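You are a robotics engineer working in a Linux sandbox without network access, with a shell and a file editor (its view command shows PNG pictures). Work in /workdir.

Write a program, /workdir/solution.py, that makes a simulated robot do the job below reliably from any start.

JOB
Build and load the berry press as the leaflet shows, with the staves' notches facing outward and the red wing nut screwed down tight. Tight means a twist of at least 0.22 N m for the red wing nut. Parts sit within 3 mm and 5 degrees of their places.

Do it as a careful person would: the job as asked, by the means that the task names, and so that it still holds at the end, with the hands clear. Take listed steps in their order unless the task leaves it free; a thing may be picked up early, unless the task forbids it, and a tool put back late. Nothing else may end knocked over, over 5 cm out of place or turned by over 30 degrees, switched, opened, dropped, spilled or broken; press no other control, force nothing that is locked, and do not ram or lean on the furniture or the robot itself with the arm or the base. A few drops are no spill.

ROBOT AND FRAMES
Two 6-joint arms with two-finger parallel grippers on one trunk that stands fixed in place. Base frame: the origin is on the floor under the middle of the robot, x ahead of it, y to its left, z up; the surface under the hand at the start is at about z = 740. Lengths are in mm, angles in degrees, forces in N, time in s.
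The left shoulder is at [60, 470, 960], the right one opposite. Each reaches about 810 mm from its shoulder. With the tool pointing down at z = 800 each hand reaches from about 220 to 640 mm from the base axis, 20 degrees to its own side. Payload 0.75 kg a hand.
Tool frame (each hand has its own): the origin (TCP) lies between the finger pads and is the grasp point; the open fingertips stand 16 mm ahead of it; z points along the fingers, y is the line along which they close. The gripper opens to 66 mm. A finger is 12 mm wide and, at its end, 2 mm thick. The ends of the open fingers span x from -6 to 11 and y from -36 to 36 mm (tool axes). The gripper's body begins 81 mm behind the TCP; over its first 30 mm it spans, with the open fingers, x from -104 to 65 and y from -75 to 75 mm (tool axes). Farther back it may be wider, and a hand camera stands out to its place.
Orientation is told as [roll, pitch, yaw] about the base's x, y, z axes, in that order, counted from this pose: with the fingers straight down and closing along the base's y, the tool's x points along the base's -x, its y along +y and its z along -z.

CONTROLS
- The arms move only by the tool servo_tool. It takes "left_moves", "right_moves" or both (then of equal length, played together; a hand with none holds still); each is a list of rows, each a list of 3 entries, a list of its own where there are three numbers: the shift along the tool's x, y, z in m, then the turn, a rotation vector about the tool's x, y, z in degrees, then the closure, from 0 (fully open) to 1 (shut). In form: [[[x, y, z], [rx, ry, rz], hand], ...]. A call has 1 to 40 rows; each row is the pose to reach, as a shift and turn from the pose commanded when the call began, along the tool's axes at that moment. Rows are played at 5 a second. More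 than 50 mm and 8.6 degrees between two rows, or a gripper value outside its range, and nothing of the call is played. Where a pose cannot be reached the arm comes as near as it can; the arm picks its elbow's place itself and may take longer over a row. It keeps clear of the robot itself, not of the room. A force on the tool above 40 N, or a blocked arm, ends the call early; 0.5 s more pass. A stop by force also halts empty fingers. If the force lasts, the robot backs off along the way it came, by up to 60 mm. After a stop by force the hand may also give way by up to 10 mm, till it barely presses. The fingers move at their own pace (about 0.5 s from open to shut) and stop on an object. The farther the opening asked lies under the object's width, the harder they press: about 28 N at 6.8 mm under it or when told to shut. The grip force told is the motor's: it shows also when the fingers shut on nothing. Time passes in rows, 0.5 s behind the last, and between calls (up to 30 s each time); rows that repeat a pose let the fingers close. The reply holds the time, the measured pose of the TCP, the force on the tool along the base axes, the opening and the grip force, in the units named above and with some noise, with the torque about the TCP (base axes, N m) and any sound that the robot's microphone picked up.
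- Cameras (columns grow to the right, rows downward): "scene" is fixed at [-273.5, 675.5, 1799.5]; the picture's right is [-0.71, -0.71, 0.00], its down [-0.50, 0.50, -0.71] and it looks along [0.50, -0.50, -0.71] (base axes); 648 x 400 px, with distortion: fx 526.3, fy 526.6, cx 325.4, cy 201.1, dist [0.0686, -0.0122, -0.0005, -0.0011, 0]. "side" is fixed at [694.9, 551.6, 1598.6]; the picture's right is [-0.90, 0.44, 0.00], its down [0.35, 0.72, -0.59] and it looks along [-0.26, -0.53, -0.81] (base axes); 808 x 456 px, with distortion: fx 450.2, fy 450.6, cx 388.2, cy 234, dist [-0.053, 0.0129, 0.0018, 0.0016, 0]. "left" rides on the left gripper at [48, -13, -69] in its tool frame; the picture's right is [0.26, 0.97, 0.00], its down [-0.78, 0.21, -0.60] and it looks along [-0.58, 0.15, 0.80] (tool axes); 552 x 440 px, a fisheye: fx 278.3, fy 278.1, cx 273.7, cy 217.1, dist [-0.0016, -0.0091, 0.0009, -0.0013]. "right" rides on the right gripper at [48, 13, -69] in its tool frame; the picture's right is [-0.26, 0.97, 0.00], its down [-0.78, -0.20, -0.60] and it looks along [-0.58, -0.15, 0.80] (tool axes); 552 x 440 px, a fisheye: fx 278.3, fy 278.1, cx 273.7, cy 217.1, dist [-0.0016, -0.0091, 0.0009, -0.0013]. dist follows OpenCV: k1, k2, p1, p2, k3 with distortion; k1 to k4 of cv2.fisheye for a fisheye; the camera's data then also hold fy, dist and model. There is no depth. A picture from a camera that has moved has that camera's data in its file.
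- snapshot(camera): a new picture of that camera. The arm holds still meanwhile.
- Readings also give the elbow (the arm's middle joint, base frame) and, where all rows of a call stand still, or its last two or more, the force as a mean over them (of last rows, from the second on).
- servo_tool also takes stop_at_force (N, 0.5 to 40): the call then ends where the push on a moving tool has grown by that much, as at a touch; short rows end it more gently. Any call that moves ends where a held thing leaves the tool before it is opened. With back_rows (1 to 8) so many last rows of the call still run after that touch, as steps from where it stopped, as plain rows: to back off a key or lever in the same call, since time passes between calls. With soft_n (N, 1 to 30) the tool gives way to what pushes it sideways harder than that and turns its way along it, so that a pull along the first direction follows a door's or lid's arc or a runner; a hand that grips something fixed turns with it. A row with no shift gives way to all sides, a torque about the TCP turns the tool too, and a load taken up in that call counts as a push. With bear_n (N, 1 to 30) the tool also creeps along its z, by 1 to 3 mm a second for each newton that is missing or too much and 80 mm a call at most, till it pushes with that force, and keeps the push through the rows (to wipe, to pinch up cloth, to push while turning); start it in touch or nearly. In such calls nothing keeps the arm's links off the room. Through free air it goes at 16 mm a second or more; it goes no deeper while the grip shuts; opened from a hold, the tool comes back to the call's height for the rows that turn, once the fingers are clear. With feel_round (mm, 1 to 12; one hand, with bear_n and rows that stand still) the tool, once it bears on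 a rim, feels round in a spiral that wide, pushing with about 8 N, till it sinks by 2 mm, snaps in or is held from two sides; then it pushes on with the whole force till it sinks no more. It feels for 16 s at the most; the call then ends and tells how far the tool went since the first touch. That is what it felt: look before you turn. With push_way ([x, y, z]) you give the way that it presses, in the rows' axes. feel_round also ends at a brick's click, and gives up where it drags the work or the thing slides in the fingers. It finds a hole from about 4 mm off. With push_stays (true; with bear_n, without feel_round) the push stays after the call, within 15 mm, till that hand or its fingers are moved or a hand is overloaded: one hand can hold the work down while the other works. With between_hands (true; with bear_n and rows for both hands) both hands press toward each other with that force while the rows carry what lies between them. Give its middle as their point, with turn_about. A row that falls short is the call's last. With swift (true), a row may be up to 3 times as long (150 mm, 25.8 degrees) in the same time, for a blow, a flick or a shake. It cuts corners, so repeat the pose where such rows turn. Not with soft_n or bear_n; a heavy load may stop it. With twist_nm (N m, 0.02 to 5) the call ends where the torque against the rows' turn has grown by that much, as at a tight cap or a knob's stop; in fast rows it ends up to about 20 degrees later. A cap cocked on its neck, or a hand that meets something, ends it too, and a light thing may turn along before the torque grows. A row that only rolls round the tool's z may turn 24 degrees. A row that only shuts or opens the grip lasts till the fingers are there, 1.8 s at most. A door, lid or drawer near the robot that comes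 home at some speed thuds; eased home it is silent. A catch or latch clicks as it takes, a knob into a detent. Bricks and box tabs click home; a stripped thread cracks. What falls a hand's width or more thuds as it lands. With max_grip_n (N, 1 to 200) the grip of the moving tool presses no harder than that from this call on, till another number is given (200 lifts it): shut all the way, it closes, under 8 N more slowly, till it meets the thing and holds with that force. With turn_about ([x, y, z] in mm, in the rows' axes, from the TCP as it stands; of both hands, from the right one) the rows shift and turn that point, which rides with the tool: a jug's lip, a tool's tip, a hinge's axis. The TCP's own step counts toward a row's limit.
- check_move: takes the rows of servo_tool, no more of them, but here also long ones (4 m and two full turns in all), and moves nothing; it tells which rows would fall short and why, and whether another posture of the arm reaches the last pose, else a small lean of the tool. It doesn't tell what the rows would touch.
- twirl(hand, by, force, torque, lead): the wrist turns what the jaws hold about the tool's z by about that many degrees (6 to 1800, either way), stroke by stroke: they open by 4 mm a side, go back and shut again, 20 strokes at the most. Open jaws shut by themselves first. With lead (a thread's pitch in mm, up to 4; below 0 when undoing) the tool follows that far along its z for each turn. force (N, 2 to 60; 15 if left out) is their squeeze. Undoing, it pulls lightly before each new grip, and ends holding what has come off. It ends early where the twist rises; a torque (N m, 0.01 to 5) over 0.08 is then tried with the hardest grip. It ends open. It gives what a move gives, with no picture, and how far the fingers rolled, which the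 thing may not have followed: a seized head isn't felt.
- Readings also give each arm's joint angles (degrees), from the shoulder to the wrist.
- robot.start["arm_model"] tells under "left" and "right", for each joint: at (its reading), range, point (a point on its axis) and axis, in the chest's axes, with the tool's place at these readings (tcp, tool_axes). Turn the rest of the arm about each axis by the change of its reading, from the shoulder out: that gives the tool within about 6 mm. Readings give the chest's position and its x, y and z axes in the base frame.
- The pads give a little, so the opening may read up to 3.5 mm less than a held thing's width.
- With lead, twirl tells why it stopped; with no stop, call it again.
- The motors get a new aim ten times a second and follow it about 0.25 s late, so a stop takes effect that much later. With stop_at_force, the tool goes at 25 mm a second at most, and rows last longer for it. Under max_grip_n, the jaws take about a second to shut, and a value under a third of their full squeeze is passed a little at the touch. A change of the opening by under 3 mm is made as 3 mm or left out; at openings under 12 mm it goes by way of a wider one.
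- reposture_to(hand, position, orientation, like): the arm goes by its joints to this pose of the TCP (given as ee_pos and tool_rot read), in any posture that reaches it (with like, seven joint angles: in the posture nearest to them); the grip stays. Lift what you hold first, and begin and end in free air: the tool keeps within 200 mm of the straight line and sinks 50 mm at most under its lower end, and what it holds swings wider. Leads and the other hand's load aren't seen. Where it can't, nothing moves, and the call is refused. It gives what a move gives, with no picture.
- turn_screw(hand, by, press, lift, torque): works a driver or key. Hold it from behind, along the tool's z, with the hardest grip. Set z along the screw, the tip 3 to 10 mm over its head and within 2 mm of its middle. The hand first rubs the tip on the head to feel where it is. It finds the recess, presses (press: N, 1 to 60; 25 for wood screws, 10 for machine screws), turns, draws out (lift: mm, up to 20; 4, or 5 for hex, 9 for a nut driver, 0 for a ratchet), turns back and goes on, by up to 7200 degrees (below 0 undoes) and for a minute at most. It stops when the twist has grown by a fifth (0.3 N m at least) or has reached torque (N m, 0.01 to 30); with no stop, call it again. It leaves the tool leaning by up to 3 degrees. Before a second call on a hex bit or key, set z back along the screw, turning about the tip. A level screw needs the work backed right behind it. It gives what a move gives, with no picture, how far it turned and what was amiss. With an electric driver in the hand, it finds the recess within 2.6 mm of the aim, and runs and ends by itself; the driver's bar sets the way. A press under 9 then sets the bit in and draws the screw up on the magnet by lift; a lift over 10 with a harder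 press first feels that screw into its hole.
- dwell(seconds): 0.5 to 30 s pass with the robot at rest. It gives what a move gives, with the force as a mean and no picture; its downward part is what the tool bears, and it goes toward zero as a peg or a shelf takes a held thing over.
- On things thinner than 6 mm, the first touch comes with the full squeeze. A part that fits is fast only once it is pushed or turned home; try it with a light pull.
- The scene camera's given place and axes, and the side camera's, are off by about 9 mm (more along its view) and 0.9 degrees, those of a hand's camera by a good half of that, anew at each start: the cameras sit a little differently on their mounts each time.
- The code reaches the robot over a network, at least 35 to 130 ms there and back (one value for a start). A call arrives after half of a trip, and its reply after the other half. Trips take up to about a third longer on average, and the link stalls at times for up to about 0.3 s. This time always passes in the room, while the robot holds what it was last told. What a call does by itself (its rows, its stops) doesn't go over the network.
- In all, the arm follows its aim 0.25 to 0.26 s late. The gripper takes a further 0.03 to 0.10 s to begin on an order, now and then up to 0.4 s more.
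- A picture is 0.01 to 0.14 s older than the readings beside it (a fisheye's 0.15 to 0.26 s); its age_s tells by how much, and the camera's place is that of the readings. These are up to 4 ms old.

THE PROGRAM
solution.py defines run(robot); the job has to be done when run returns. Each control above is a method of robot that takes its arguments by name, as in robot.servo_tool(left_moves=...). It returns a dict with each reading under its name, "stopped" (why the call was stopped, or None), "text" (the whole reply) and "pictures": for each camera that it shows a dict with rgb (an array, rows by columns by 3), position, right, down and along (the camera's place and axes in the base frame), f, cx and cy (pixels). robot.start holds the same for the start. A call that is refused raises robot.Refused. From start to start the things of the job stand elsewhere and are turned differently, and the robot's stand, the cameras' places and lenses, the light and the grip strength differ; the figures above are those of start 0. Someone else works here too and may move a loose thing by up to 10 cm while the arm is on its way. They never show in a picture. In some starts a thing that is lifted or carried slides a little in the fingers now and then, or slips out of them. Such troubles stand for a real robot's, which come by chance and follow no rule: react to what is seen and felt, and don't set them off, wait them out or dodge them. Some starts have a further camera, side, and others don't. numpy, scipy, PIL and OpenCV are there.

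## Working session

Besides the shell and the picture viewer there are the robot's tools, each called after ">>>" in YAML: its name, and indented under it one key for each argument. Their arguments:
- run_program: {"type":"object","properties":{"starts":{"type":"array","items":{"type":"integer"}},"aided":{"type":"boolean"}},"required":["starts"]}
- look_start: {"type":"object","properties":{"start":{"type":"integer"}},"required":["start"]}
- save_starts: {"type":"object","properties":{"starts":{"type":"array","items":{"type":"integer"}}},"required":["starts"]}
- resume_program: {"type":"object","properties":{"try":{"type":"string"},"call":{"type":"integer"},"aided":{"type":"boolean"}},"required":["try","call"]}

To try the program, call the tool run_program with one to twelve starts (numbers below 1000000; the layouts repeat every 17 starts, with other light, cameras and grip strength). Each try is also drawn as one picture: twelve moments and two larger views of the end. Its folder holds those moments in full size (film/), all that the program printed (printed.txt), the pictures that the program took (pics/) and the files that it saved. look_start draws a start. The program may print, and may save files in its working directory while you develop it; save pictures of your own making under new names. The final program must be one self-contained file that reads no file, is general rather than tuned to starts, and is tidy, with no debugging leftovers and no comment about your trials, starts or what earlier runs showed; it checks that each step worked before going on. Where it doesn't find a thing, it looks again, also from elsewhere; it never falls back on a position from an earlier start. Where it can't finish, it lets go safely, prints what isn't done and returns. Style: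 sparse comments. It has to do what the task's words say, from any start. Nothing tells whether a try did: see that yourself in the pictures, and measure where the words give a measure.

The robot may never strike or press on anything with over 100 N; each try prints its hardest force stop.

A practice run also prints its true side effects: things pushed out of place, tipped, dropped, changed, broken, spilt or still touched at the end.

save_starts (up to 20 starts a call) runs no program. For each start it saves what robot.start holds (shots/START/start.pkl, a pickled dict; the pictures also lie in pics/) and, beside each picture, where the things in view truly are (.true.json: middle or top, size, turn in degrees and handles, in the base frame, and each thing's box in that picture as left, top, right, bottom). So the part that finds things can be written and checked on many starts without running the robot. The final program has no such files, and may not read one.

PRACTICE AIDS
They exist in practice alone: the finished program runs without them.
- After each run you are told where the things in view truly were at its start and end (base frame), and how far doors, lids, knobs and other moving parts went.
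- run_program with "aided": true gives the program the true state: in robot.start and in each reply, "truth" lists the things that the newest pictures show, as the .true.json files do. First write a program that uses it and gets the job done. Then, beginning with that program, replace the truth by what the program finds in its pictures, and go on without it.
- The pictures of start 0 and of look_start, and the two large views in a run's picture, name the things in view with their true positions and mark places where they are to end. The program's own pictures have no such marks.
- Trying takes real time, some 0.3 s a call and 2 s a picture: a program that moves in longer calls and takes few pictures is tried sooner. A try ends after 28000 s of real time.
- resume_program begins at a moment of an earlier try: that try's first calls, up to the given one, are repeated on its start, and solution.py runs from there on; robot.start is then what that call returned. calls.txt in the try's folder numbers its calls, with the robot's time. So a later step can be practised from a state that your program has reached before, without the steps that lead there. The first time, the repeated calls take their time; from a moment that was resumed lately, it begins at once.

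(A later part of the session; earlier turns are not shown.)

```bash
cd /workdir; python3 -c "
import pickle
for i in [1,2,6,7,13]:
    s=pickle.load(open(f'shots/{i}/start.pkl','rb'))
    for c,p in s['pictures'].items(): print(i,c,{a:(b.tolist() if hasattr(b,'tolist') else b) if a!='rgb' else b.shape for a,b in p.items() if a in('position','f','cx','cy','dist','rgb')})
    print(s['left_tool_rot'],s['right_tool_rot'])
"
```

```text
1 scene {'position': [38.4, 1168.8, 1822.9], 'f': 526.3, 'cx': 325.4, 'cy': 201.1, 'dist': [0.0686, -0.0122, -0.0005, -0.0011, 0.0], 'rgb': (400, 648, 3)}
1 right {'position': [228.9, -64.3, 1136.1], 'f': 278.3, 'cx': 273.7, 'cy': 217.1, 'dist': [-0.0016, -0.0091, 0.0009, -0.0013], 'rgb': (440, 552, 3)}
1 left {'position': [259.4, 725.4, 1131.5], 'f': 278.3, 'cx': 273.7, 'cy': 217.1, 'dist': [-0.0016, -0.0091, 0.0009, -0.0013], 'rgb': (440, 552, 3)}
1 side {'position': [503.2, -774.8, 1502.7], 'f': 431.2, 'cx': 388.2, 'cy': 234.0, 'dist': [-0.053, 0.0129, 0.0018, 0.0016, 0.0], 'rgb': (456, 808, 3)}
[-1.1, 1.0, 0.2] [-0.7, 0.5, 0.2]
2 scene {'position': [140.9, 843.8, 1521.5], 'f': 479.0, 'cx': 325.4, 'cy': 201.1, 'dist': [0.0686, -0.0122, -0.0005, -0.0011, 0.0], 'rgb': (400, 648, 3)}
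2 right {'position': [244.3, 23.5, 1108.1], 'f': 278.3, 'cx': 273.7, 'cy': 217.1, 'dist': [-0.0016, -0.0091, 0.0009, -0.0013], 'rgb': (440, 552, 3)}
2 left {'position': [274.6, 254.4, 1184.2], 'f': 278.3, 'cx': 273.7, 'cy': 217.1, 'dist': [-0.0016, -0.0091, 0.0009, -0.0013], 'rgb': (440, 552, 3)}
2 side {'position': [628.7, -666.9, 2010.7], 'f': 520.5, 'cx': 388.2, 'cy': 234.0, 'dist': [-0.053, 0.0129, 0.0018, 0.0016, 0.0], 'rgb': (456, 808, 3)}
[0.4, 0.6, -0.1] [-2.1, 1.0, 0.2]
6 scene {'position': [182.1, 802.3, 1425.7], 'f': 472.0, 'cx': 325.4, 'cy': 201.1, 'dist': [0.0686, -0.0122, -0.0005, -0.0011, 0.0], 'rgb': (400, 648, 3)}
6 right {'position': [290.8, -88.5, 1118.7], 'f': 278.3, 'cx': 273.7, 'cy': 217.1, 'dist': [-0.0016, -0.0091, 0.0009, -0.0013], 'rgb': (440, 552, 3)}
6 left {'position': [262.5, 157.3, 1166.8], 'f': 278.3, 'cx': 273.7, 'cy': 217.1, 'dist': [-0.0016, -0.0091, 0.0009, -0.0013], 'rgb': (440, 552, 3)}
6 side {'position': [24.6, 1430.6, 1803.4], 'f': 599.7, 'cx': 388.2, 'cy': 234.0, 'dist': [-0.053, 0.0129, 0.0018, 0.0016, 0.0], 'rgb': (456, 808, 3)}
[0.7, 0.5, -0.2] [-0.8, 0.6, 0.2]
7 scene {'position': [-959.1, 1274.3, 2047.2], 'f': 526.3, 'cx': 325.4, 'cy': 201.1, 'dist': [0.0686, -0.0122, -0.0005, -0.0011, 0.0], 'rgb': (400, 648, 3)}
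7 right {'position': [297.6, -225.5, 1089.5], 'f': 278.3, 'cx': 273.7, 'cy': 217.1, 'dist': [-0.0016, -0.0091, 0.0009, -0.0013], 'rgb': (440, 552, 3)}
7 left {'position': [292.0, 85.6, 1113.7], 'f': 278.3, 'cx': 273.7, 'cy': 217.1, 'dist': [-0.0016, -0.0091, 0.0009, -0.0013], 'rgb': (440, 552, 3)}
7 side {'position': [665.4, 638.3, 1413.8], 'f': 483.8, 'cx': 388.2, 'cy': 234.0, 'dist': [-0.053, 0.0129, 0.0018, 0.0016, 0.0], 'rgb': (456, 808, 3)}
[0.8, 0.6, -0.2] [-0.5, 0.6, 0.1]
13 scene {'position': [351.7, 827.3, 1402.7], 'f': 409.0, 'cx': 325.4, 'cy': 201.1, 'dist': [0.0686, -0.0122, -0.0005, -0.0011, 0.0], 'rgb': (400, 648, 3)}
13 right {'position': [294.7, -68.5, 1098.8], 'f': 278.3, 'cx': 273.7, 'cy': 217.1, 'dist': [-0.0016, -0.0091, 0.0009, -0.0013], 'rgb': (440, 552, 3)}
13 left {'position': [298.1, 221.3, 1136.8], 'f': 278.3, 'cx': 273.7, 'cy': 217.1, 'dist': [-0.0016, -0.0091, 0.0009, -0.0013], 'rgb': (440, 552, 3)}
13 side {'position': [263.2, -709.6, 1408.0], 'f': 464.3, 'cx': 388.2, 'cy': 234.0, 'dist': [-0.053, 0.0129, 0.0018, 0.0016, 0.0], 'rgb': (456, 808, 3)}
[0.5, 0.7, -0.1] [-0.7, 0.6, 0.2]
```

View /workdir/runs/002_start13/pics/000_scene.png

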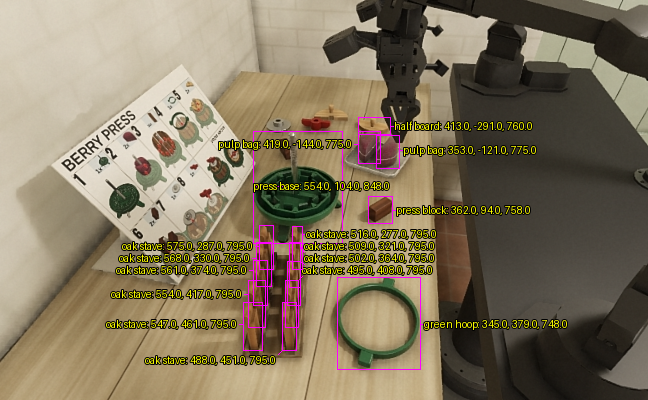

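View /workdir/runs/002_start13/pics/000_side.png

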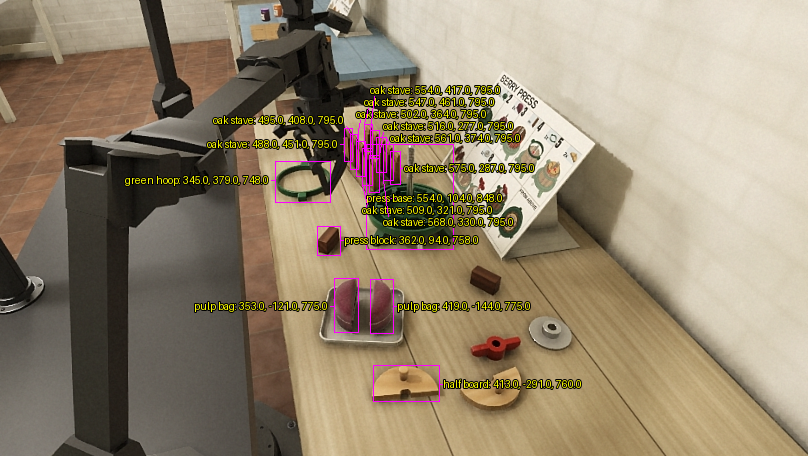

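```bash
cd /workdir; mkdir -p dev; cat > dev/lib0.py <<'E'
import numpy as np, cv2, time, os, pickle
from scipy.spatial.transform import Rotation as Rot
DOWN=np.diag([-1.,1.,-1.])
def R_of(rpy): return Rot.from_euler('xyz',rpy,degrees=True).as_matrix()@DOWN
def rpy_of(R): return Rot.from_matrix(R@DOWN.T).as_euler('xyz',degrees=True)
class Arm:
    def __init__(s,robot,side):
        s.r=robot; s.side=side; s.last=robot.start; s.g=0.
        s.p=s.pos(); s.R=s.rot()
    def pos(s): return np.array(s.last[s.side+'_ee_pos'],float)
    def rot(s): return R_of(s.last[s.side+'_tool_rot'])
    def go(s,p=None,rpy=None,g=None,step=30,hold=1,**kw):
        p=s.p if p is None else np.array(p,float); R=s.R if rpy is None else R_of(rpy)
        if g is not None: s.g=g
        d=s.R.T@(p-s.p); rv=Rot.from_matrix(s.R.T@R).as_rotvec(degrees=True)
        n=int(max(1,np.ceil(np.linalg.norm(d)/step),np.ceil(np.linalg.norm(rv)/8)))
        rows=[[(d*k/n/1000).tolist(),(rv*k/n).tolist(),s.g] for k in list(range(1,n+1))+[n]*hold]
        t=time.time()
        s.last=s.r.servo_tool(**{s.side+'_moves':rows},**kw); s.p=p; s.R=R
        L=s.last
        print(s.side,'cmd',p.round(1),rpy_of(R).round(1),'err',(s.pos()-p).round(1),Rot.from_matrix(s.rot()@R.T).as_rotvec(degrees=True).round(1),'F',L[s.side+'_force'],L['stopped'],list(L.get('pictures',{})),'clock',L['clock'],'rt %.1f'%(time.time()-t))
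        return L
    def snap(s,cam=None):
        r=s.r.snapshot(camera=cam or s.side); return r
E
cat dev/lib0.py > solution.py; cat >> solution.py <<'E'
def run(robot):
    print(os.getcwd(), os.path.exists('/workdir/dev/lib0.py'), [m for m in dir(robot) if not m.startswith('__')])
    L=Arm(robot,'left'); R=Arm(robot,'right')
    L.go([330,330,1030],[0,0,0]); print(L.last['text'])
    r=L.snap(); print(r['text'], list(r))
    for y in (-130,-40,50):
        R.go([560,y,1000],[0,-10,0]); R.snap()
        R.go([540,y,930],[0,-15,0]); R.snap()
E
```

```text
(no output)
```

```bash
cd /workdir; cat > dev/cam.py <<'E'
import numpy as np, cv2, json
def load(path):
    d=json.load(open(path[:-4]+'.json')); d['rgb']=cv2.imread(path)[:,:,::-1].copy()
    for k in('position','right','down','along','dist'): d[k]=np.array(d[k],float)
    return d
def KR(c):
    return np.array([[c['f'],0,c['cx']],[0,c['fy'],c['cy']],[0,0,1.]]),np.array([c['right'],c['down'],c['along']])
def rays(c,uv):
    K,R=KR(c); uv=np.array(uv,float).reshape(-1,1,2)
    n=(cv2.fisheye.undistortPoints(uv,K,c['dist']) if c['model']=='fisheye' else cv2.undistortPoints(uv,K,c['dist'])).reshape(-1,2)
    d=np.c_[n,np.ones(len(n))]@R; return d/np.linalg.norm(d,axis=1,keepdims=True)
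def onz(c,uv,z):
    d=rays(c,uv); return c['position']+d*((z-c['position'][2])/d[:,2])[:,None]
def proj(c,P):
    K,R=KR(c); q=(np.array(P,float).reshape(-1,3)-c['position'])@R.T
    if c['model']=='fisheye':
        r=np.hypot(q[:,0],q[:,1])+1e-9; t=np.arctan2(r,q[:,2]); k=c['dist']; t2=t*t
        s=t*(1+t2*(k[0]+t2*(k[1]+t2*(k[2]+t2*k[3]))))/r
        return np.c_[q[:,0]*s*K[0,0]+K[0,2],q[:,1]*s*K[1,1]+K[1,2]]
    return cv2.projectPoints(q,np.zeros(3),np.zeros(3),K,c['dist'])[0].reshape(-1,2)
def tri(cs,uvs):
    A=np.zeros((3,3));b=np.zeros(3)
    for c,uv in zip(cs,uvs):
        d=rays(c,uv)[0];M=np.eye(3)-np.outer(d,d);A+=M;b+=M@c['position']
    return np.linalg.solve(A,b)
E
cd dev; python3 -c "
from cam import *
s=load('../shots/0/pics/000_scene.png'); d=load('../shots/0/pics/000_side.png'); r=load('../shots/0/pics/000_right.png')
print(onz(r,[[276,255]],740), onz(s,[[232,209]],740),onz(d,[[229,331],[290,313]],740))
print(tri([s,r],[[292,47],[307,421]]))
l=load('../shots/0/pics/000_left.png')
print(tri([s,l],[[180,96],[213,414]]),onz(l,[[229,250]],740))
"
```

```text
[[ 672.47453908 -305.95567261  740.        ]] [[641.75855837 130.20533865 740.        ]] [[821.25854862  62.66874628 740.        ]
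 [693.91384383  78.79269114 740.        ]]
[ 833.92090279 -290.0431449   999.17631451]
[ 814.82943487  130.28744655 1004.02171655] [[627.99911265 129.85642437 740.        ]]
```

```bash
cd /workdir; cat dev/lib0.py > solution.py; cat >> solution.py <<'E'
def run(robot):
    print(os.getcwd(), os.path.exists('/workdir/dev/lib0.py'), [m for m in dir(robot) if not m.startswith('__')])
    L=Arm(robot,'left'); R=Arm(robot,'right')
    L.go([330,330,1030],[0,0,0]); print(L.last['text'])
    r=L.snap(); print(r['text'], list(r))
    for y in (-200,-90,20):
        R.go([660,y,1010],[0,-25,0]); R.snap()
        R.go([620,y,910],[0,-25,0]); R.snap()
E
```

```text
(no output)
```

>>> run_program:
  starts: [0]

```text
start 0: the program ran to its end; ended at 14 s after 14 calls; force stops 0; side effects: none; picture: runs/003_start0/film.png
truly, at the start (base frame, mm): press base middle [372.0, 18.0, 848.0], turned -84.0 degrees; oak stave middle [458.0, 373.0, 795.0], turned -63.0 degrees; oak stave middle [479.0, 334.0, 795.0], turned -63.0 degrees; oak stave middle [499.0, 295.0, 795.0], turned -63.0 degrees; oak stave middle [519.0, 255.0, 795.0], turned -63.0 degrees; oak stave middle [539.0, 216.0, 795.0], turned -63.0 degrees; oak stave middle [512.0, 400.0, 795.0], turned -63.0 degrees; oak stave middle [532.0, 361.0, 795.0], turned -63.0 degrees; oak stave middle [552.0, 322.0, 795.0], turned -63.0 degrees; oak stave middle [572.0, 283.0, 795.0], turned -63.0 degrees; oak stave middle [592.0, 244.0, 795.0], turned -63.0 degrees; green hoop middle [291.0, 272.0, 748.0], turned -82.0 degrees; pulp bag middle [336.0, -188.0, 775.0], turned -89.0 degrees; half board middle [301.0, -461.0, 760.0], turned -73.0 degrees; press block middle [383.0, -319.0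, 758.0], turned 79.0 degrees; pulp bag middle [266.0, -189.0, 775.0], turned 91.0 degrees
truly, at the end (base frame, mm): press base middle [372.0, 18.0, 848.0], turned -84.0 degrees; oak stave middle [458.0, 373.0, 795.0], turned -63.0 degrees; oak stave middle [479.0, 334.0, 795.0], turned -63.0 degrees; oak stave middle [499.0, 295.0, 795.0], turned -63.0 degrees; oak stave middle [519.0, 255.0, 795.0], turned -63.0 degrees; oak stave middle [539.0, 216.0, 795.0], turned -63.0 degrees; oak stave middle [512.0, 400.0, 795.0], turned -63.0 degrees; oak stave middle [532.0, 361.0, 795.0], turned -63.0 degrees; oak stave middle [552.0, 322.0, 795.0], turned -63.0 degrees; oak stave middle [572.0, 283.0, 795.0], turned -63.0 degrees; oak stave middle [592.0, 244.0, 795.0], turned -63.0 degrees; green hoop middle [291.0, 272.0, 748.0], turned -82.0 degrees; pulp bag middle [336.0, -188.0, 775.0], turned -89.0 degrees; half board middle [301.0, -461.0, 760.0], turned -73.0 degrees; press block middle [383.0, -319.0, 758.0], turned 79.0 degrees; pulp bag middle [266.0, -189.0, 775.0], turned 91.0 degrees
/workdir/runs/003_start0 True ['Refused', '_answer', '_n', 'start']
left cmd [ 330.  330. 1030.] [0. 0. 0.] err [-0.2 -3.2 -2.2] [-0.3  0.2  0.3] F [7.8, -4.9, 2.6] None [] clock 2.2 rt 1.3
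clock: 2.2
left_ee_pos: [329.8, 326.8, 1027.8]
left_tool_rot: [-0.3, 0.2, 0.3]
left_force: [7.8, -4.9, 2.6]
left_wrist_torque: [0.16, 0.16, -0.01]
left_gripper_width: 65.9
left_grasp_force: 0.1
left_joint angles: [27.7, -9.8, 0.0, 107.1, 0.3, 82.8, 27.9]
left_elbow: [66.8, 465.9, 1266.0]
right_ee_pos: [381.8, -231.5, 1033.0]
right_tool_rot: [-0.5, 0.7, 0.2]
right_force: [-2.1, -0.4, -0.8]
right_wrist_torque: [0.05, -0.22, -0.02]
right_gripper_width: 65.9
right_grasp_force: 0.0
right_joint angles: [36.5, 8.6, 0.0, 84.2, 0.0, 88.0, 36.3]
right_elbow: [144.1, -407.9, 1248.0]
left joints allow a turn about the tool's z of: [200.0, -140.0]
chest position: [-0.1, -0.0, 960.0]
chest axes: [[1.0, 0.0, 0.0], [0.0, 1.0, 0.0], [0.0, 0.0, 1.0]]
taken ['stopped', 'text', 'taken', 'pictures']
right cmd [ 660. -200. 1010.] [  0. -25.   0.] err [-38.8  -3.8   5. ] [ 0.2  3.5 -0.1] F [-5.3, -2.7, 0.7] None [] clock 4.9 rt 1.6
right cmd [ 620. -200.  910.] [  0. -25.   0.] err [-42.5  -2.7  -7.5] [-0.7  4.8 -0.1] F [17.3, 10.0, -1.3] None [] clock 6.8 rt 1.2
right cmd [ 660.  -90. 1010.] [  0. -25.   0.] err [-57.2 -51.6 -38. ] [ 0.   3.2 -0.3] F [-4.7, -3.5, -0.3] None [] clock 8.4 rt 0.8
right cmd [620. -90. 910.] [  0. -25.   0.] err [-64.9 -55.5 -53.5] [-0.9  4.7 -0.1] F [17.3, 12.3, -2.4] None [] clock 10.2 rt 1.0
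right cmd [ 660.   20. 1010.] [  0. -25.   0.] err [ -79.9 -108.2  -82.5] [ 0.3  2.8 -0.3] F [-1.2, -2.2, 2.4] None [] clock 11.9 rt 0.9
right cmd [620.  20. 910.] [  0. -25.   0.] err [ -91.1 -108.8 -100.5] [-1.2  4.6 -0.2] F [16.2, 14.9, -5.1] None [] clock 13.7 rt 1.0
```

```bash
cd /workdir; ls runs/003_start0 runs/003_start0/pics; cat runs/003_start0/calls.txt | cut -c1-300; cat > dev/mont.py <<'E'
import sys,cv2,numpy as np,os
# mont.py out cols scale files...
out,cols,sc=sys.argv[1],int(sys.argv[2]),float(sys.argv[3])
L=[]
for f in sys.argv[4:]:
    a=cv2.imread(f)
    if os.environ.get('FLIP'): a=a[::-1,::-1].copy()
    if os.environ.get('CROP'):
        x0,y0,x1,y1=map(int,os.environ['CROP'].split(',')); a=a[y0:y1,x0:x1].copy()
    a=cv2.resize(a,None,fx=sc,fy=sc,interpolation=cv2.INTER_CUBIC if sc>1 else cv2.INTER_AREA)
    cv2.putText(a,os.path.basename(f)[:-4],(4,14),0,0.5,(0,255,255),1); L.append(a)
h=max(a.shape[0] for a in L);w=max(a.shape[1] for a in L)
L=[np.pad(a,((0,h-a.shape[0]),(0,w-a.shape[1]),(0,0))) for a in L]
while len(L)%cols: L.append(L[0]*0)
cv2.imwrite(out,np.vstack([np.hstack(L[i:i+cols]) for i in range(0,len(L),cols)]))
E
FLIP=1 python3 dev/mont.py tmp/a.png 3 1 $(ls runs/003_start0/pics/*_right.png | tail -6)
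```

```text
runs/003_start0:
calls.txt
film
film.png
pics
printed.txt
solution.py

runs/003_start0/pics:
000_left.json
000_left.png
000_right.json
000_right.png
000_scene.json
000_scene.png
000_side.json
000_side.png
002_left.json
002_left.png
004_right.json
004_right.png
007_right.json
007_right.png
009_right.json
009_right.png
012_right.json
012_right.png
014_right.json
014_right.png
016_right.json
016_right.png
1 2.2 s servo_tool
2 2.3 s snapshot
3 4.9 s servo_tool
4 5.0 s snapshot
5 6.8 s servo_tool
6 7.0 s snapshot
7 8.4 s servo_tool
8 8.5 s snapshot
9 10.2 s servo_tool
10 10.3 s snapshot
11 11.9 s servo_tool
12 12.0 s snapshot
13 13.7 s servo_tool
14 13.8 s snapshot
```

View /workdir/tmp/a.png

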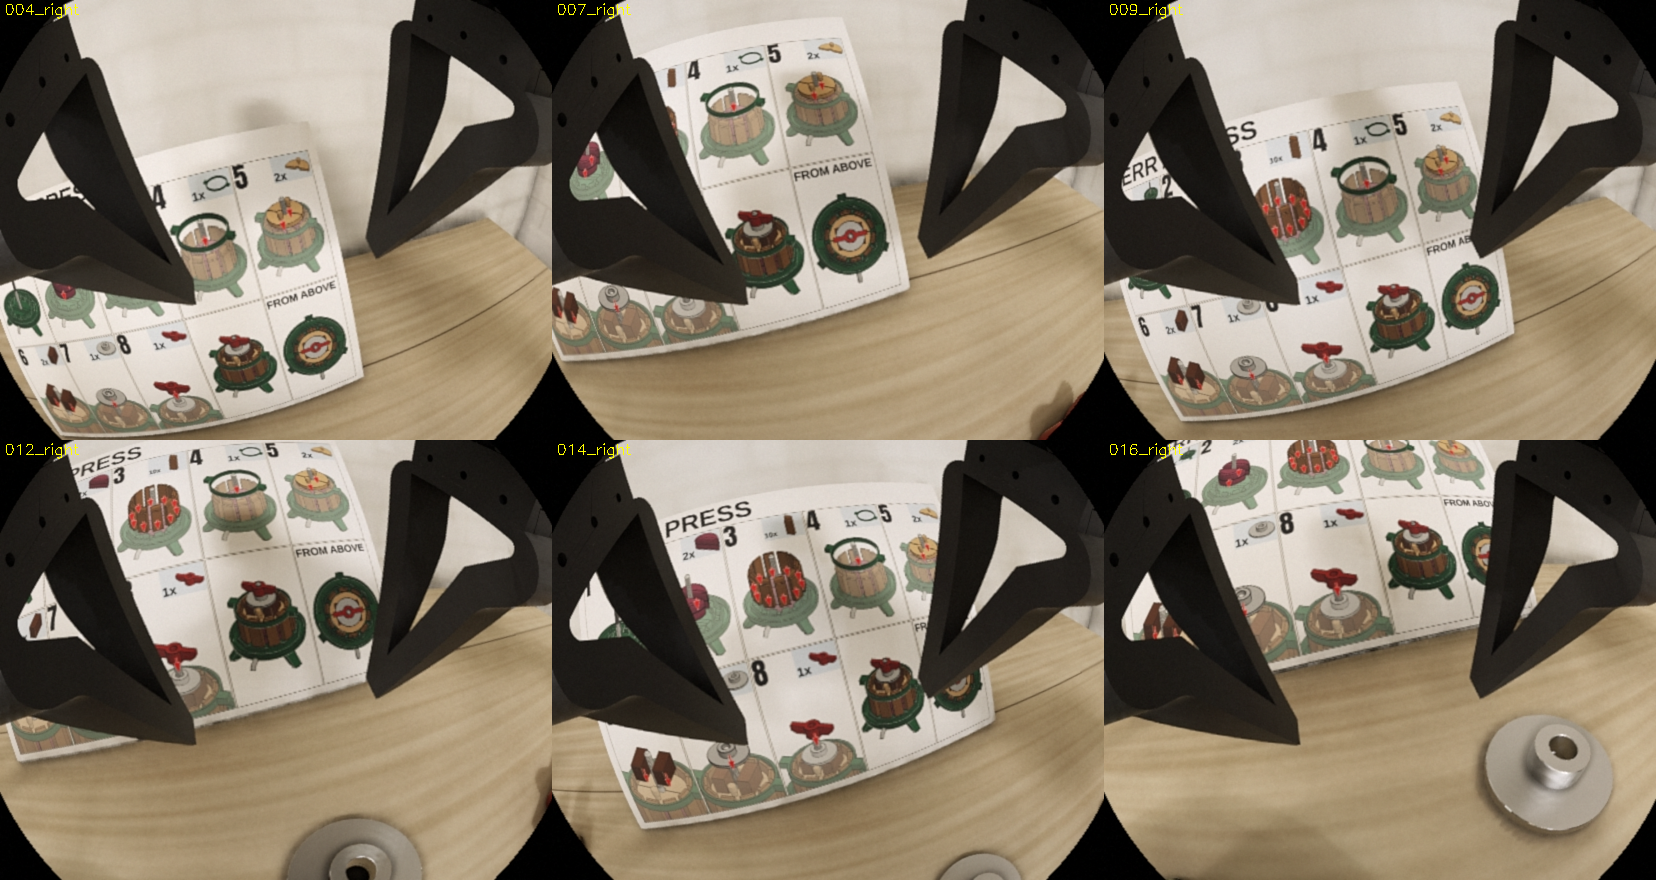

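```bash
cd /workdir; cat dev/lib0.py > solution.py; cat >> solution.py <<'E'
def brief(t,side):
    o='right' if side=='left' else 'left'
    print('   | '+'\n   | '.join(l for l in t.split('\n') if not l.startswith((o,'chest','clock'))))
def run(robot):
    L=Arm(robot,'left'); R=Arm(robot,'right')
    r=robot.check_move(right_moves=[[[-0.28,0.03,0.02],[0,-25,0],0]]); print(r['text'],list(r))
    R.go([660,-200,1010],[0,-25,0]); brief(R.last['text'],'right')
    R.p=R.pos();R.R=R.rot()
    R.go([500,-250,1030],[0,0,0]); brief(R.last['text'],'right')
    for p in ([600,100,1030],[640,60,1030],[670,60,1030],[640,20,930],[630,60,900]):
        L.go(p,[0,-30,0]); L.snap(); brief(L.last['text'],'left')
E
```

```text
(no output)
```

>>> run_program:
  starts: [0]

```text
start 0: the program ran to its end; ended at 12 s after 13 calls; force stops 0; side effects: none; picture: runs/004_start0/film.png
truly, at the start (base frame, mm): press base middle [372.0, 18.0, 848.0], turned -84.0 degrees; oak stave middle [458.0, 373.0, 795.0], turned -63.0 degrees; oak stave middle [479.0, 334.0, 795.0], turned -63.0 degrees; oak stave middle [499.0, 295.0, 795.0], turned -63.0 degrees; oak stave middle [519.0, 255.0, 795.0], turned -63.0 degrees; oak stave middle [539.0, 216.0, 795.0], turned -63.0 degrees; oak stave middle [512.0, 400.0, 795.0], turned -63.0 degrees; oak stave middle [532.0, 361.0, 795.0], turned -63.0 degrees; oak stave middle [552.0, 322.0, 795.0], turned -63.0 degrees; oak stave middle [572.0, 283.0, 795.0], turned -63.0 degrees; oak stave middle [592.0, 244.0, 795.0], turned -63.0 degrees; green hoop middle [291.0, 272.0, 748.0], turned -82.0 degrees; pulp bag middle [336.0, -188.0, 775.0], turned -89.0 degrees; half board middle [301.0, -461.0, 760.0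], turned -73.0 degrees; press block middle [383.0, -319.0, 758.0], turned 79.0 degrees; pulp bag middle [266.0, -189.0, 775.0], turned 91.0 degrees
truly, at the end (base frame, mm): press base middle [372.0, 18.0, 848.0], turned -84.0 degrees; oak stave middle [458.0, 373.0, 795.0], turned -63.0 degrees; oak stave middle [479.0, 334.0, 795.0], turned -63.0 degrees; oak stave middle [499.0, 295.0, 795.0], turned -63.0 degrees; oak stave middle [519.0, 255.0, 795.0], turned -63.0 degrees; oak stave middle [539.0, 216.0, 795.0], turned -63.0 degrees; oak stave middle [512.0, 400.0, 795.0], turned -63.0 degrees; oak stave middle [532.0, 361.0, 795.0], turned -63.0 degrees; oak stave middle [552.0, 322.0, 795.0], turned -63.0 degrees; oak stave middle [572.0, 283.0, 795.0], turned -63.0 degrees; oak stave middle [592.0, 244.0, 795.0], turned -63.0 degrees; green hoop middle [291.0, 272.0, 748.0], turned -82.0 degrees; pulp bag middle [336.0, -188.0, 775.0], turned -89.0 degrees; half board middle [301.0, -461.0, 760.0], turned -73.0 degrees; press block middle [383.0, -319.0, 758.0], turned 79.0 degrees; pulp bag middle [266.0, -189.0, 775.0], turned 91.0 degrees
ow 9 (row 9: the arm is stretched; short by 20.0 mm and 2.0 degrees)
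   | left joints allow a turn about the tool's z of: [210.0, -130.0]
left cmd [ 640.   60. 1030.] [  0. -30.   0.] err [-86.2  42.8  -1.7] [ 0.1  5.7 -0.2] F [-0.5, -0.1, 0.8] None [] clock 8.0 rt 0.6
   | left_ee_pos: [553.8, 102.8, 1028.3]
   | left_tool_rot: [0.1, -24.3, -0.2]
   | left_force: [-0.5, -0.1, 0.8]
   | left_wrist_torque: [0.04, 0.2, 0.0]
   | left_gripper_width: 65.9
   | left_grasp_force: 0.1
   | left_joint angles: [41.7, 53.6, 0.0, 12.8, -15.9, 94.8, 37.5]
   | left_elbow: [266.7, 286.1, 1089.8]
   | left hand out of reach, approached as far as the arm can: row 1 (row 1: the arm is stretched; short by 29.0 mm and 0.0 degrees)
   | left joints allow a turn about the tool's z of: [210.0, -130.0]
left cmd [ 670.   60. 1030.] [  0. -30.   0.] err [-115.    42.1   -1.5] [-0.1  5.4 -0.2] F [-2.1, 0.5, 1.3] None [] clock 9.0 rt 0.5
   | left_ee_pos: [555.0, 102.1, 1028.5]
   | left_tool_rot: [-0.1, -24.6, -0.2]
   | left_force: [-2.1, 0.5, 1.3]
   | left_wrist_torque: [0.01, 0.06, 0.01]
   | left_gripper_width: 65.9
   | left_grasp_force: 0.1
   | left_joint angles: [41.7, 53.5, 0.0, 12.9, -15.9, 94.4, 37.5]
   | left_elbow: [266.7, 286.1, 1089.8]
   | left hand out of reach, approached as far as the arm can: row 1 (row 1: the arm is stretched; short by 28.0 mm and 0.0 degrees)
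   | left joints allow a turn about the tool's z of: [210.0, -130.0]
left cmd [640.  20. 930.] [  0. -30.   0.] err [-123.7   42.5   -3.1] [ 0.4  5.7 -0.1] F [11.2, -11.4, 3.0] None [] clock 10.8 rt 1.0
   | left_ee_pos: [516.3, 62.5, 926.9]
   | left_tool_rot: [0.4, -24.3, -0.3]
   | left_force: [11.2, -11.4, 3.0]
   | left_wrist_torque: [0.09, 0.22, 0.12]
   | left_gripper_width: 65.9
   | left_grasp_force: 0.0
   | left_joint angles: [47.5, 45.1, 0.0, 48.8, -18.9, 70.4, 51.2]
   | left_elbow: [232.1, 282.0, 1129.9]
   | left joints allow a turn about the tool's z of: [220.0, -120.0]
left cmd [630.  60. 900.] [  0. -30.   0.] err [-129.    45.    -9.6] [ 0.7  6.1 -0. ] F [11.6, -12.0, -1.8] None [] clock 12.2 rt 0.7
   | left_ee_pos: [501.0, 105.0, 890.4]
   | left_tool_rot: [0.8, -23.9, -0.4]
   | left_force: [11.6, -12.0, -1.8]
   | left_wrist_torque: [0.1, 0.19, 0.08]
   | left_gripper_width: 65.9
   | left_grasp_force: 0.0
   | left_joint angles: [45.6, 37.1, 0.0, 70.4, -20.6, 57.4, 54.1]
   | left_elbow: [220.2, 307.0, 1162.9]
   | left joints allow a turn about the tool's z of: [230.0, -120.0]
```

```bash
cd /workdir; head -30 runs/004_start0/printed.txt | cut -c1-400; FLIP=1 python3 dev/mont.py tmp/a.png 3 1 $(ls runs/004_start0/pics/*_left.png | tail -5)
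python3 - <<'E'
import pickle,numpy as np
for i in (0,1,2):
  m=pickle.load(open(f'shots/{i}/start.pkl','rb'))['arm_model']
  for s in m:
    P=np.array(m[s]['point']);t=np.array(m[s]['tcp'])
    print(np.linalg.norm(P[3]-P[1]),np.linalg.norm(P[5]-P[3]),np.linalg.norm(t-P[5]),m[s]['at'],np.degrees(np.arctan2(np.hypot(*(P[3]-P[1])[:2]),(P[3]-P[1])[2])),np.degrees(np.arctan2(np.hypot(*(P[5]-P[3])[:2]),(P[5]-P[3])[2])))
E
```

```text
right hand would fall short: row 1 (row 1: the arm is stretched; short by 39.0 mm and 3.0 degrees; no clear posture reaches the last pose from here; it does with the tool turned by [19.0, -21.0, 9.0] degrees about the base axes) ['stopped', 'text', 'right hand would fall short', 'pictures']
right cmd [ 660. -200. 1010.] [  0. -25.   0.] err [-36.   -4.5 -12.8] [-0.6  4.7  0.3] F [7.5, 4.0, -2.5] None [] clock 2.7 rt 1.7
   | right_ee_pos: [624.0, -204.5, 997.2]
   | right_tool_rot: [-0.6, -20.3, 0.5]
   | right_force: [7.5, 4.0, -2.5]
   | right_wrist_torque: [-0.03, 0.26, 0.04]
   | right_gripper_width: 65.9
   | right_grasp_force: 0.0
   | right_joint angles: [28.3, 55.1, 0.0, 15.1, -9.8, 92.0, 26.1]
   | right_elbow: [307.0, -337.1, 1083.0]
   | right hand out of reach, approached as far as the arm can: row 9 (row 9: the arm is stretched; short by 8.0 mm and 0.0 degrees)
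   | right joints allow a turn about the tool's z of: [150.0, -200.0]
right cmd [ 500. -250. 1030.] [0. 0. 0.] err [1.5 2.2 5.5] [ 0.3 -1.  -0.3] F [15.9, 8.4, 4.3] None [] clock 4.5 rt 1.1
   | right_ee_pos: [501.5, -247.8, 1035.5]
   | right_tool_rot: [0.3, -1.0, -0.3]
   | right_force: [15.9, 8.4, 4.3]
   | right_wrist_torque: [0.07, -0.26, 0.02]
   | right_gripper_width: 65.9
   | right_grasp_force: 0.0
   | right_joint angles: [26.8, 27.9, 0.0, 54.8, -0.2, 96.3, 27.0]
   | right_elbow: [232.0, -383.1, 1197.0]
   | right joints allow a turn about the tool's z of: [140.0, -200.0]
left cmd [ 600.  100. 1030.] [  0. -30.   0.] err [-46.    2.7  -2.5] [ 0.1  5.8 -0.3] F [-2.3, 3.1, -0.2] None [] clock 7.0 rt 1.5
   | left_ee_pos: [554.0, 102.7, 1027.5]
   | left_tool_rot: [0.1, -24.2, -0.3]
   | left_force: [-2.3, 3.1, -0.2]
   | left_wrist_torque: [-0.17, -0.07, -0.09]
   | left_gripper_width: 65.9
   | left_grasp_force: 0.2
   | left_joint angles: [41.7, 53.4, 0.0, 13.3, -15.9, 94.6, 37.5]
305.8222359476171 299.92454050977557 199.72826540076898 [51.78, 15.47, 0.0, 74.51, -0.02, 91.01, 51.55] 26.705351451561327 89.98089660136604
305.9005557366642 299.98509962996496 199.72345881242896 [36.54, 8.63, 0.0, 84.24, -0.01, 88.01, 36.26] 19.86401421649984 92.8852500795374
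305.8034008967199 299.99774999156244 199.67238166556734 [-47.28, 1.75, 0.0, 87.65, -0.04, 92.18, -47.11] 12.97138357436606 89.38882884464972
305.8971232293629 299.97853256524877 199.82287156379275 [60.96, 18.89, 0.0, 63.22, 0.12, 98.75, 60.69] 30.117672358165496 82.10586453091774
305.82342944908584 300.040730568368 199.81964367899366 [37.74, -4.01, 0.0, 84.24, 0.07, 100.59, 37.65] 7.217796784146692 80.21352271599929
305.86173346791844 300.00923319124695 199.76238384640885 [64.35, 49.28, 0.0, 15.7, 0.0, 117.33, 64.1] 60.50291064872714 64.99776223383441
```

View /workdir/tmp/a.png

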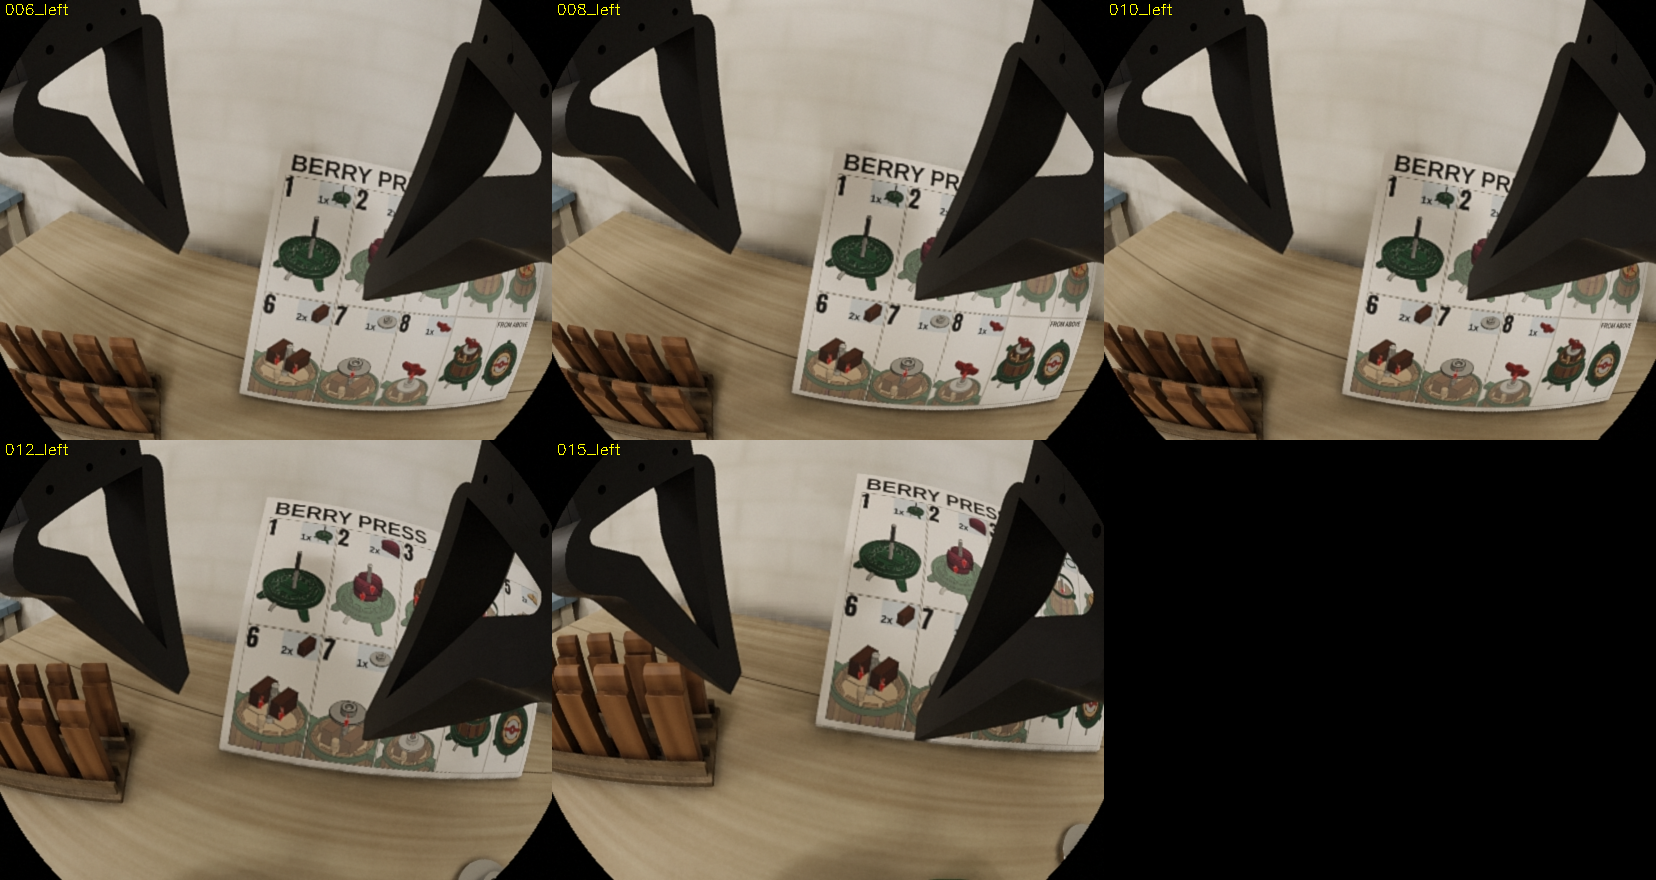

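```bash
cd /workdir; cat >> dev/lib0.py <<'E'
def Rx(a): return Rot.from_euler('x',a,degrees=True).as_matrix()
def Ry(a): return Rot.from_euler('y',a,degrees=True).as_matrix()
def Rz(a): return Rot.from_euler('z',a,degrees=True).as_matrix()
SH={'left':np.array([60,470,960.]),'right':np.array([60,-470,960.])}
def fk(side,q):
    s=-1 if side=='left' else 1
    R=Rz(s*q[0])@Ry(q[1]); p=SH[side]+R@[59.55,0,300]
    R=R@Ry(q[3]); p=p+R@[0,0,300]
    R=R@Rz(s*q[4])@Ry(q[5])@Rz(s*q[6]); return p+R@[0,0,199.8],R
def reach(side,p,R): return np.linalg.norm(np.array(p)-R[:,2]*199.8-SH[side])
def frame(z,xhint):
    z=np.array(z,float);z/=np.linalg.norm(z);x=np.array(xhint,float);x=x-z*(x@z);x/=np.linalg.norm(x)
    return np.c_[x,np.cross(z,x),z]
E
cat dev/lib0.py > solution.py; cat >> solution.py <<'E'
def run(robot):
    A={'left':Arm(robot,'left'),'right':Arm(robot,'right')}
    for s in A: print(fk(s,robot.start[s+'_joint angles'])[0]-A[s].pos())
    A['left'].go([330,330,1030],[0,0,0])
    n=np.array([-.83,0,.55])
    def cell(col,row):
        t=0.62 if row==0 else 0.22
        return np.array([650+172*t,85-col*84,740+260*t])
    for side,cells in (('right',[(4,0),(4,1),(3,1),(3,0),(2,1)]),('left',[(0,0),(1,0),(2,0),(1,1),(0,1)])):
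        a=A[side]
        for c in cells:
            C=cell(*c); w=C-SH[side]; w/=np.linalg.norm(w)
            for k in np.arange(0,5,.05):
                R=frame(-n+k*w,[0,0,-1]); p=C-R@[18,0,62]
                if reach(side,p,R)<592: break
            print(c,k)
            a.go(p,rpy_of(R)); a.snap()
        a.go([400,SH[side][1]*.6,1030],[0,0,0])
E
```

```text
(no output)
```

>>> run_program:
  starts: [0]

```text
start 0: the program ran to its end; ended at 30 s after 23 calls; force stops 0; side effects: none; picture: runs/005_start0/film.png
truly, at the start (base frame, mm): press base middle [372.0, 18.0, 848.0], turned -84.0 degrees; oak stave middle [458.0, 373.0, 795.0], turned -63.0 degrees; oak stave middle [479.0, 334.0, 795.0], turned -63.0 degrees; oak stave middle [499.0, 295.0, 795.0], turned -63.0 degrees; oak stave middle [519.0, 255.0, 795.0], turned -63.0 degrees; oak stave middle [539.0, 216.0, 795.0], turned -63.0 degrees; oak stave middle [512.0, 400.0, 795.0], turned -63.0 degrees; oak stave middle [532.0, 361.0, 795.0], turned -63.0 degrees; oak stave middle [552.0, 322.0, 795.0], turned -63.0 degrees; oak stave middle [572.0, 283.0, 795.0], turned -63.0 degrees; oak stave middle [592.0, 244.0, 795.0], turned -63.0 degrees; green hoop middle [291.0, 272.0, 748.0], turned -82.0 degrees; pulp bag middle [336.0, -188.0, 775.0], turned -89.0 degrees; half board middle [301.0, -461.0, 760.0], turned -73.0 degrees; press block middle [383.0, -319.0, 758.0], turned 79.0 degrees; pulp bag middle [266.0, -189.0, 775.0], turned 91.0 degrees
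truly, at the end (base frame, mm): press base middle [372.0, 18.0, 848.0], turned -84.0 degrees; oak stave middle [458.0, 373.0, 795.0], turned -63.0 degrees; oak stave middle [479.0, 334.0, 795.0], turned -63.0 degrees; oak stave middle [499.0, 295.0, 795.0], turned -63.0 degrees; oak stave middle [519.0, 255.0, 795.0], turned -63.0 degrees; oak stave middle [539.0, 216.0, 795.0], turned -63.0 degrees; oak stave middle [512.0, 400.0, 795.0], turned -63.0 degrees; oak stave middle [532.0, 361.0, 795.0], turned -63.0 degrees; oak stave middle [552.0, 322.0, 795.0], turned -63.0 degrees; oak stave middle [572.0, 283.0, 795.0], turned -63.0 degrees; oak stave middle [592.0, 244.0, 795.0], turned -63.0 degrees; green hoop middle [291.0, 272.0, 748.0], turned -82.0 degrees; pulp bag middle [336.0, -188.0, 775.0], turned -89.0 degrees; half board middle [301.0, -461.0, 760.0], turned -73.0 degrees; press block middle [383.0, -319.0, 758.0], turned 79.0 degrees; pulp bag middle [266.0, -189.0, 775.0], turned 91.0 degrees
[-0.16826217 -0.11589219  0.00552117]
[ 0.21962678 -0.11801079  0.38662938]
left cmd [ 330.  330. 1030.] [0. 0. 0.] err [-0.2 -3.2 -2.2] [-0.3  0.2  0.3] F [7.8, -4.9, 2.6] None [] clock 2.2 rt 1.4
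(4, 0) 0.0
right cmd [ 714.9 -251.   950.5] [  0.  -56.5   0. ] err [-1.  -2.2 -1.5] [-0.1  0.5 -0.1] F [-13.7, -6.4, 0.8] None [] clock 5.6 rt 2.0
(4, 1) 0.0
right cmd [ 646.1 -251.   846.5] [  0.  -56.5   0. ] err [ 0.6  2.  -6.6] [0.  0.8 0. ] F [9.6, 3.8, -3.5] None [] clock 7.5 rt 1.2
(3, 1) 0.0
right cmd [ 646.1 -167.   846.5] [  0.  -56.5   0. ] err [-3.3  1.2 -0.3] [0.1 0.4 0.1] F [-10.2, -8.9, 4.3] None [] clock 9.1 rt 0.9
(3, 0) 0.0
right cmd [ 714.9 -167.   950.5] [  0.  -56.5   0. ] err [-0.7 -1.  -1.2] [0.  0.4 0. ] F [-17.7, -11.1, -0.7] None [] clock 11.0 rt 1.2
(2, 1) 0.0
right cmd [646.1 -83.  846.5] [  0.  -56.5   0. ] err [-2.2  4.2  2. ] [0.2 0.1 0.2] F [-1.1, -2.5, 2.3] None [] clock 13.1 rt 1.3
right cmd [ 400. -282. 1030.] [0. 0. 0.] err [ 3.   3.1 -3.9] [-0.2  0.1  0.1] F [8.0, 5.7, 0.7] None [] clock 16.6 rt 2.1
(0, 0) 0.4
left cmd [709.3  92.7 944.5] [ -0.  -64.1  -9.3] err [1.5 0.2 1.4] [-0.4  0.6  0.1] F [-14.6, 12.1, 1.3] None [] clock 20.7 rt 2.8
(1, 0) 2.6
left cmd [705.7  25.8 932.1] [  0.  -77.6 -25.9] err [ 2.1  0.4 -0.7] [-0.   0.3  0.2] F [-4.4, 4.9, 9.4] None [] clock 22.2 rt 0.9
(2, 0) 4.95
left cmd [707.7 -51.  928.6] [  0.  -81.1 -33.2] err [-1.3 61.   1.1] [1.5 3.  5.8] F [-3.3, 6.5, 8.8] None [] clock 23.2 rt 0.5
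(1, 1) 0.4
left cmd [642.8  10.2 842.5] [ -0.  -61.6 -11.6] err [-12.3  58.4  -9.4] [2.2 3.3 5.5] F [12.0, -11.6, -7.7] None [] clock 25.1 rt 1.1
(0, 1) 0.0
left cmd [646.1  85.  846.5] [  0.  -56.5   0. ] err [-19.3  54.8  -4.9] [2.1 3.5 5.6] F [10.4, -9.1, -8.1] None [] clock 26.6 rt 0.9
left cmd [ 400.  282. 1030.] [0. 0. 0.] err [-28.6  26.2  22.4] [1.1 2.5 5.5] F [8.1, -4.4, 3.0] None [] clock 30.2 rt 2.0
```

```bash
cd /workdir; FLIP=1 CROP=60,40,500,440 python3 dev/mont.py tmp/a.png 2 1.8 $(ls runs/005_start0/pics/*_right.png | tail -5|head -4);  FLIP=1 CROP=60,40,500,440 python3 dev/mont.py tmp/b.png 2 1.8 $(ls runs/005_start0/pics/*_left.png | tail -5|sed 3d)
```

```text
(no output)
```

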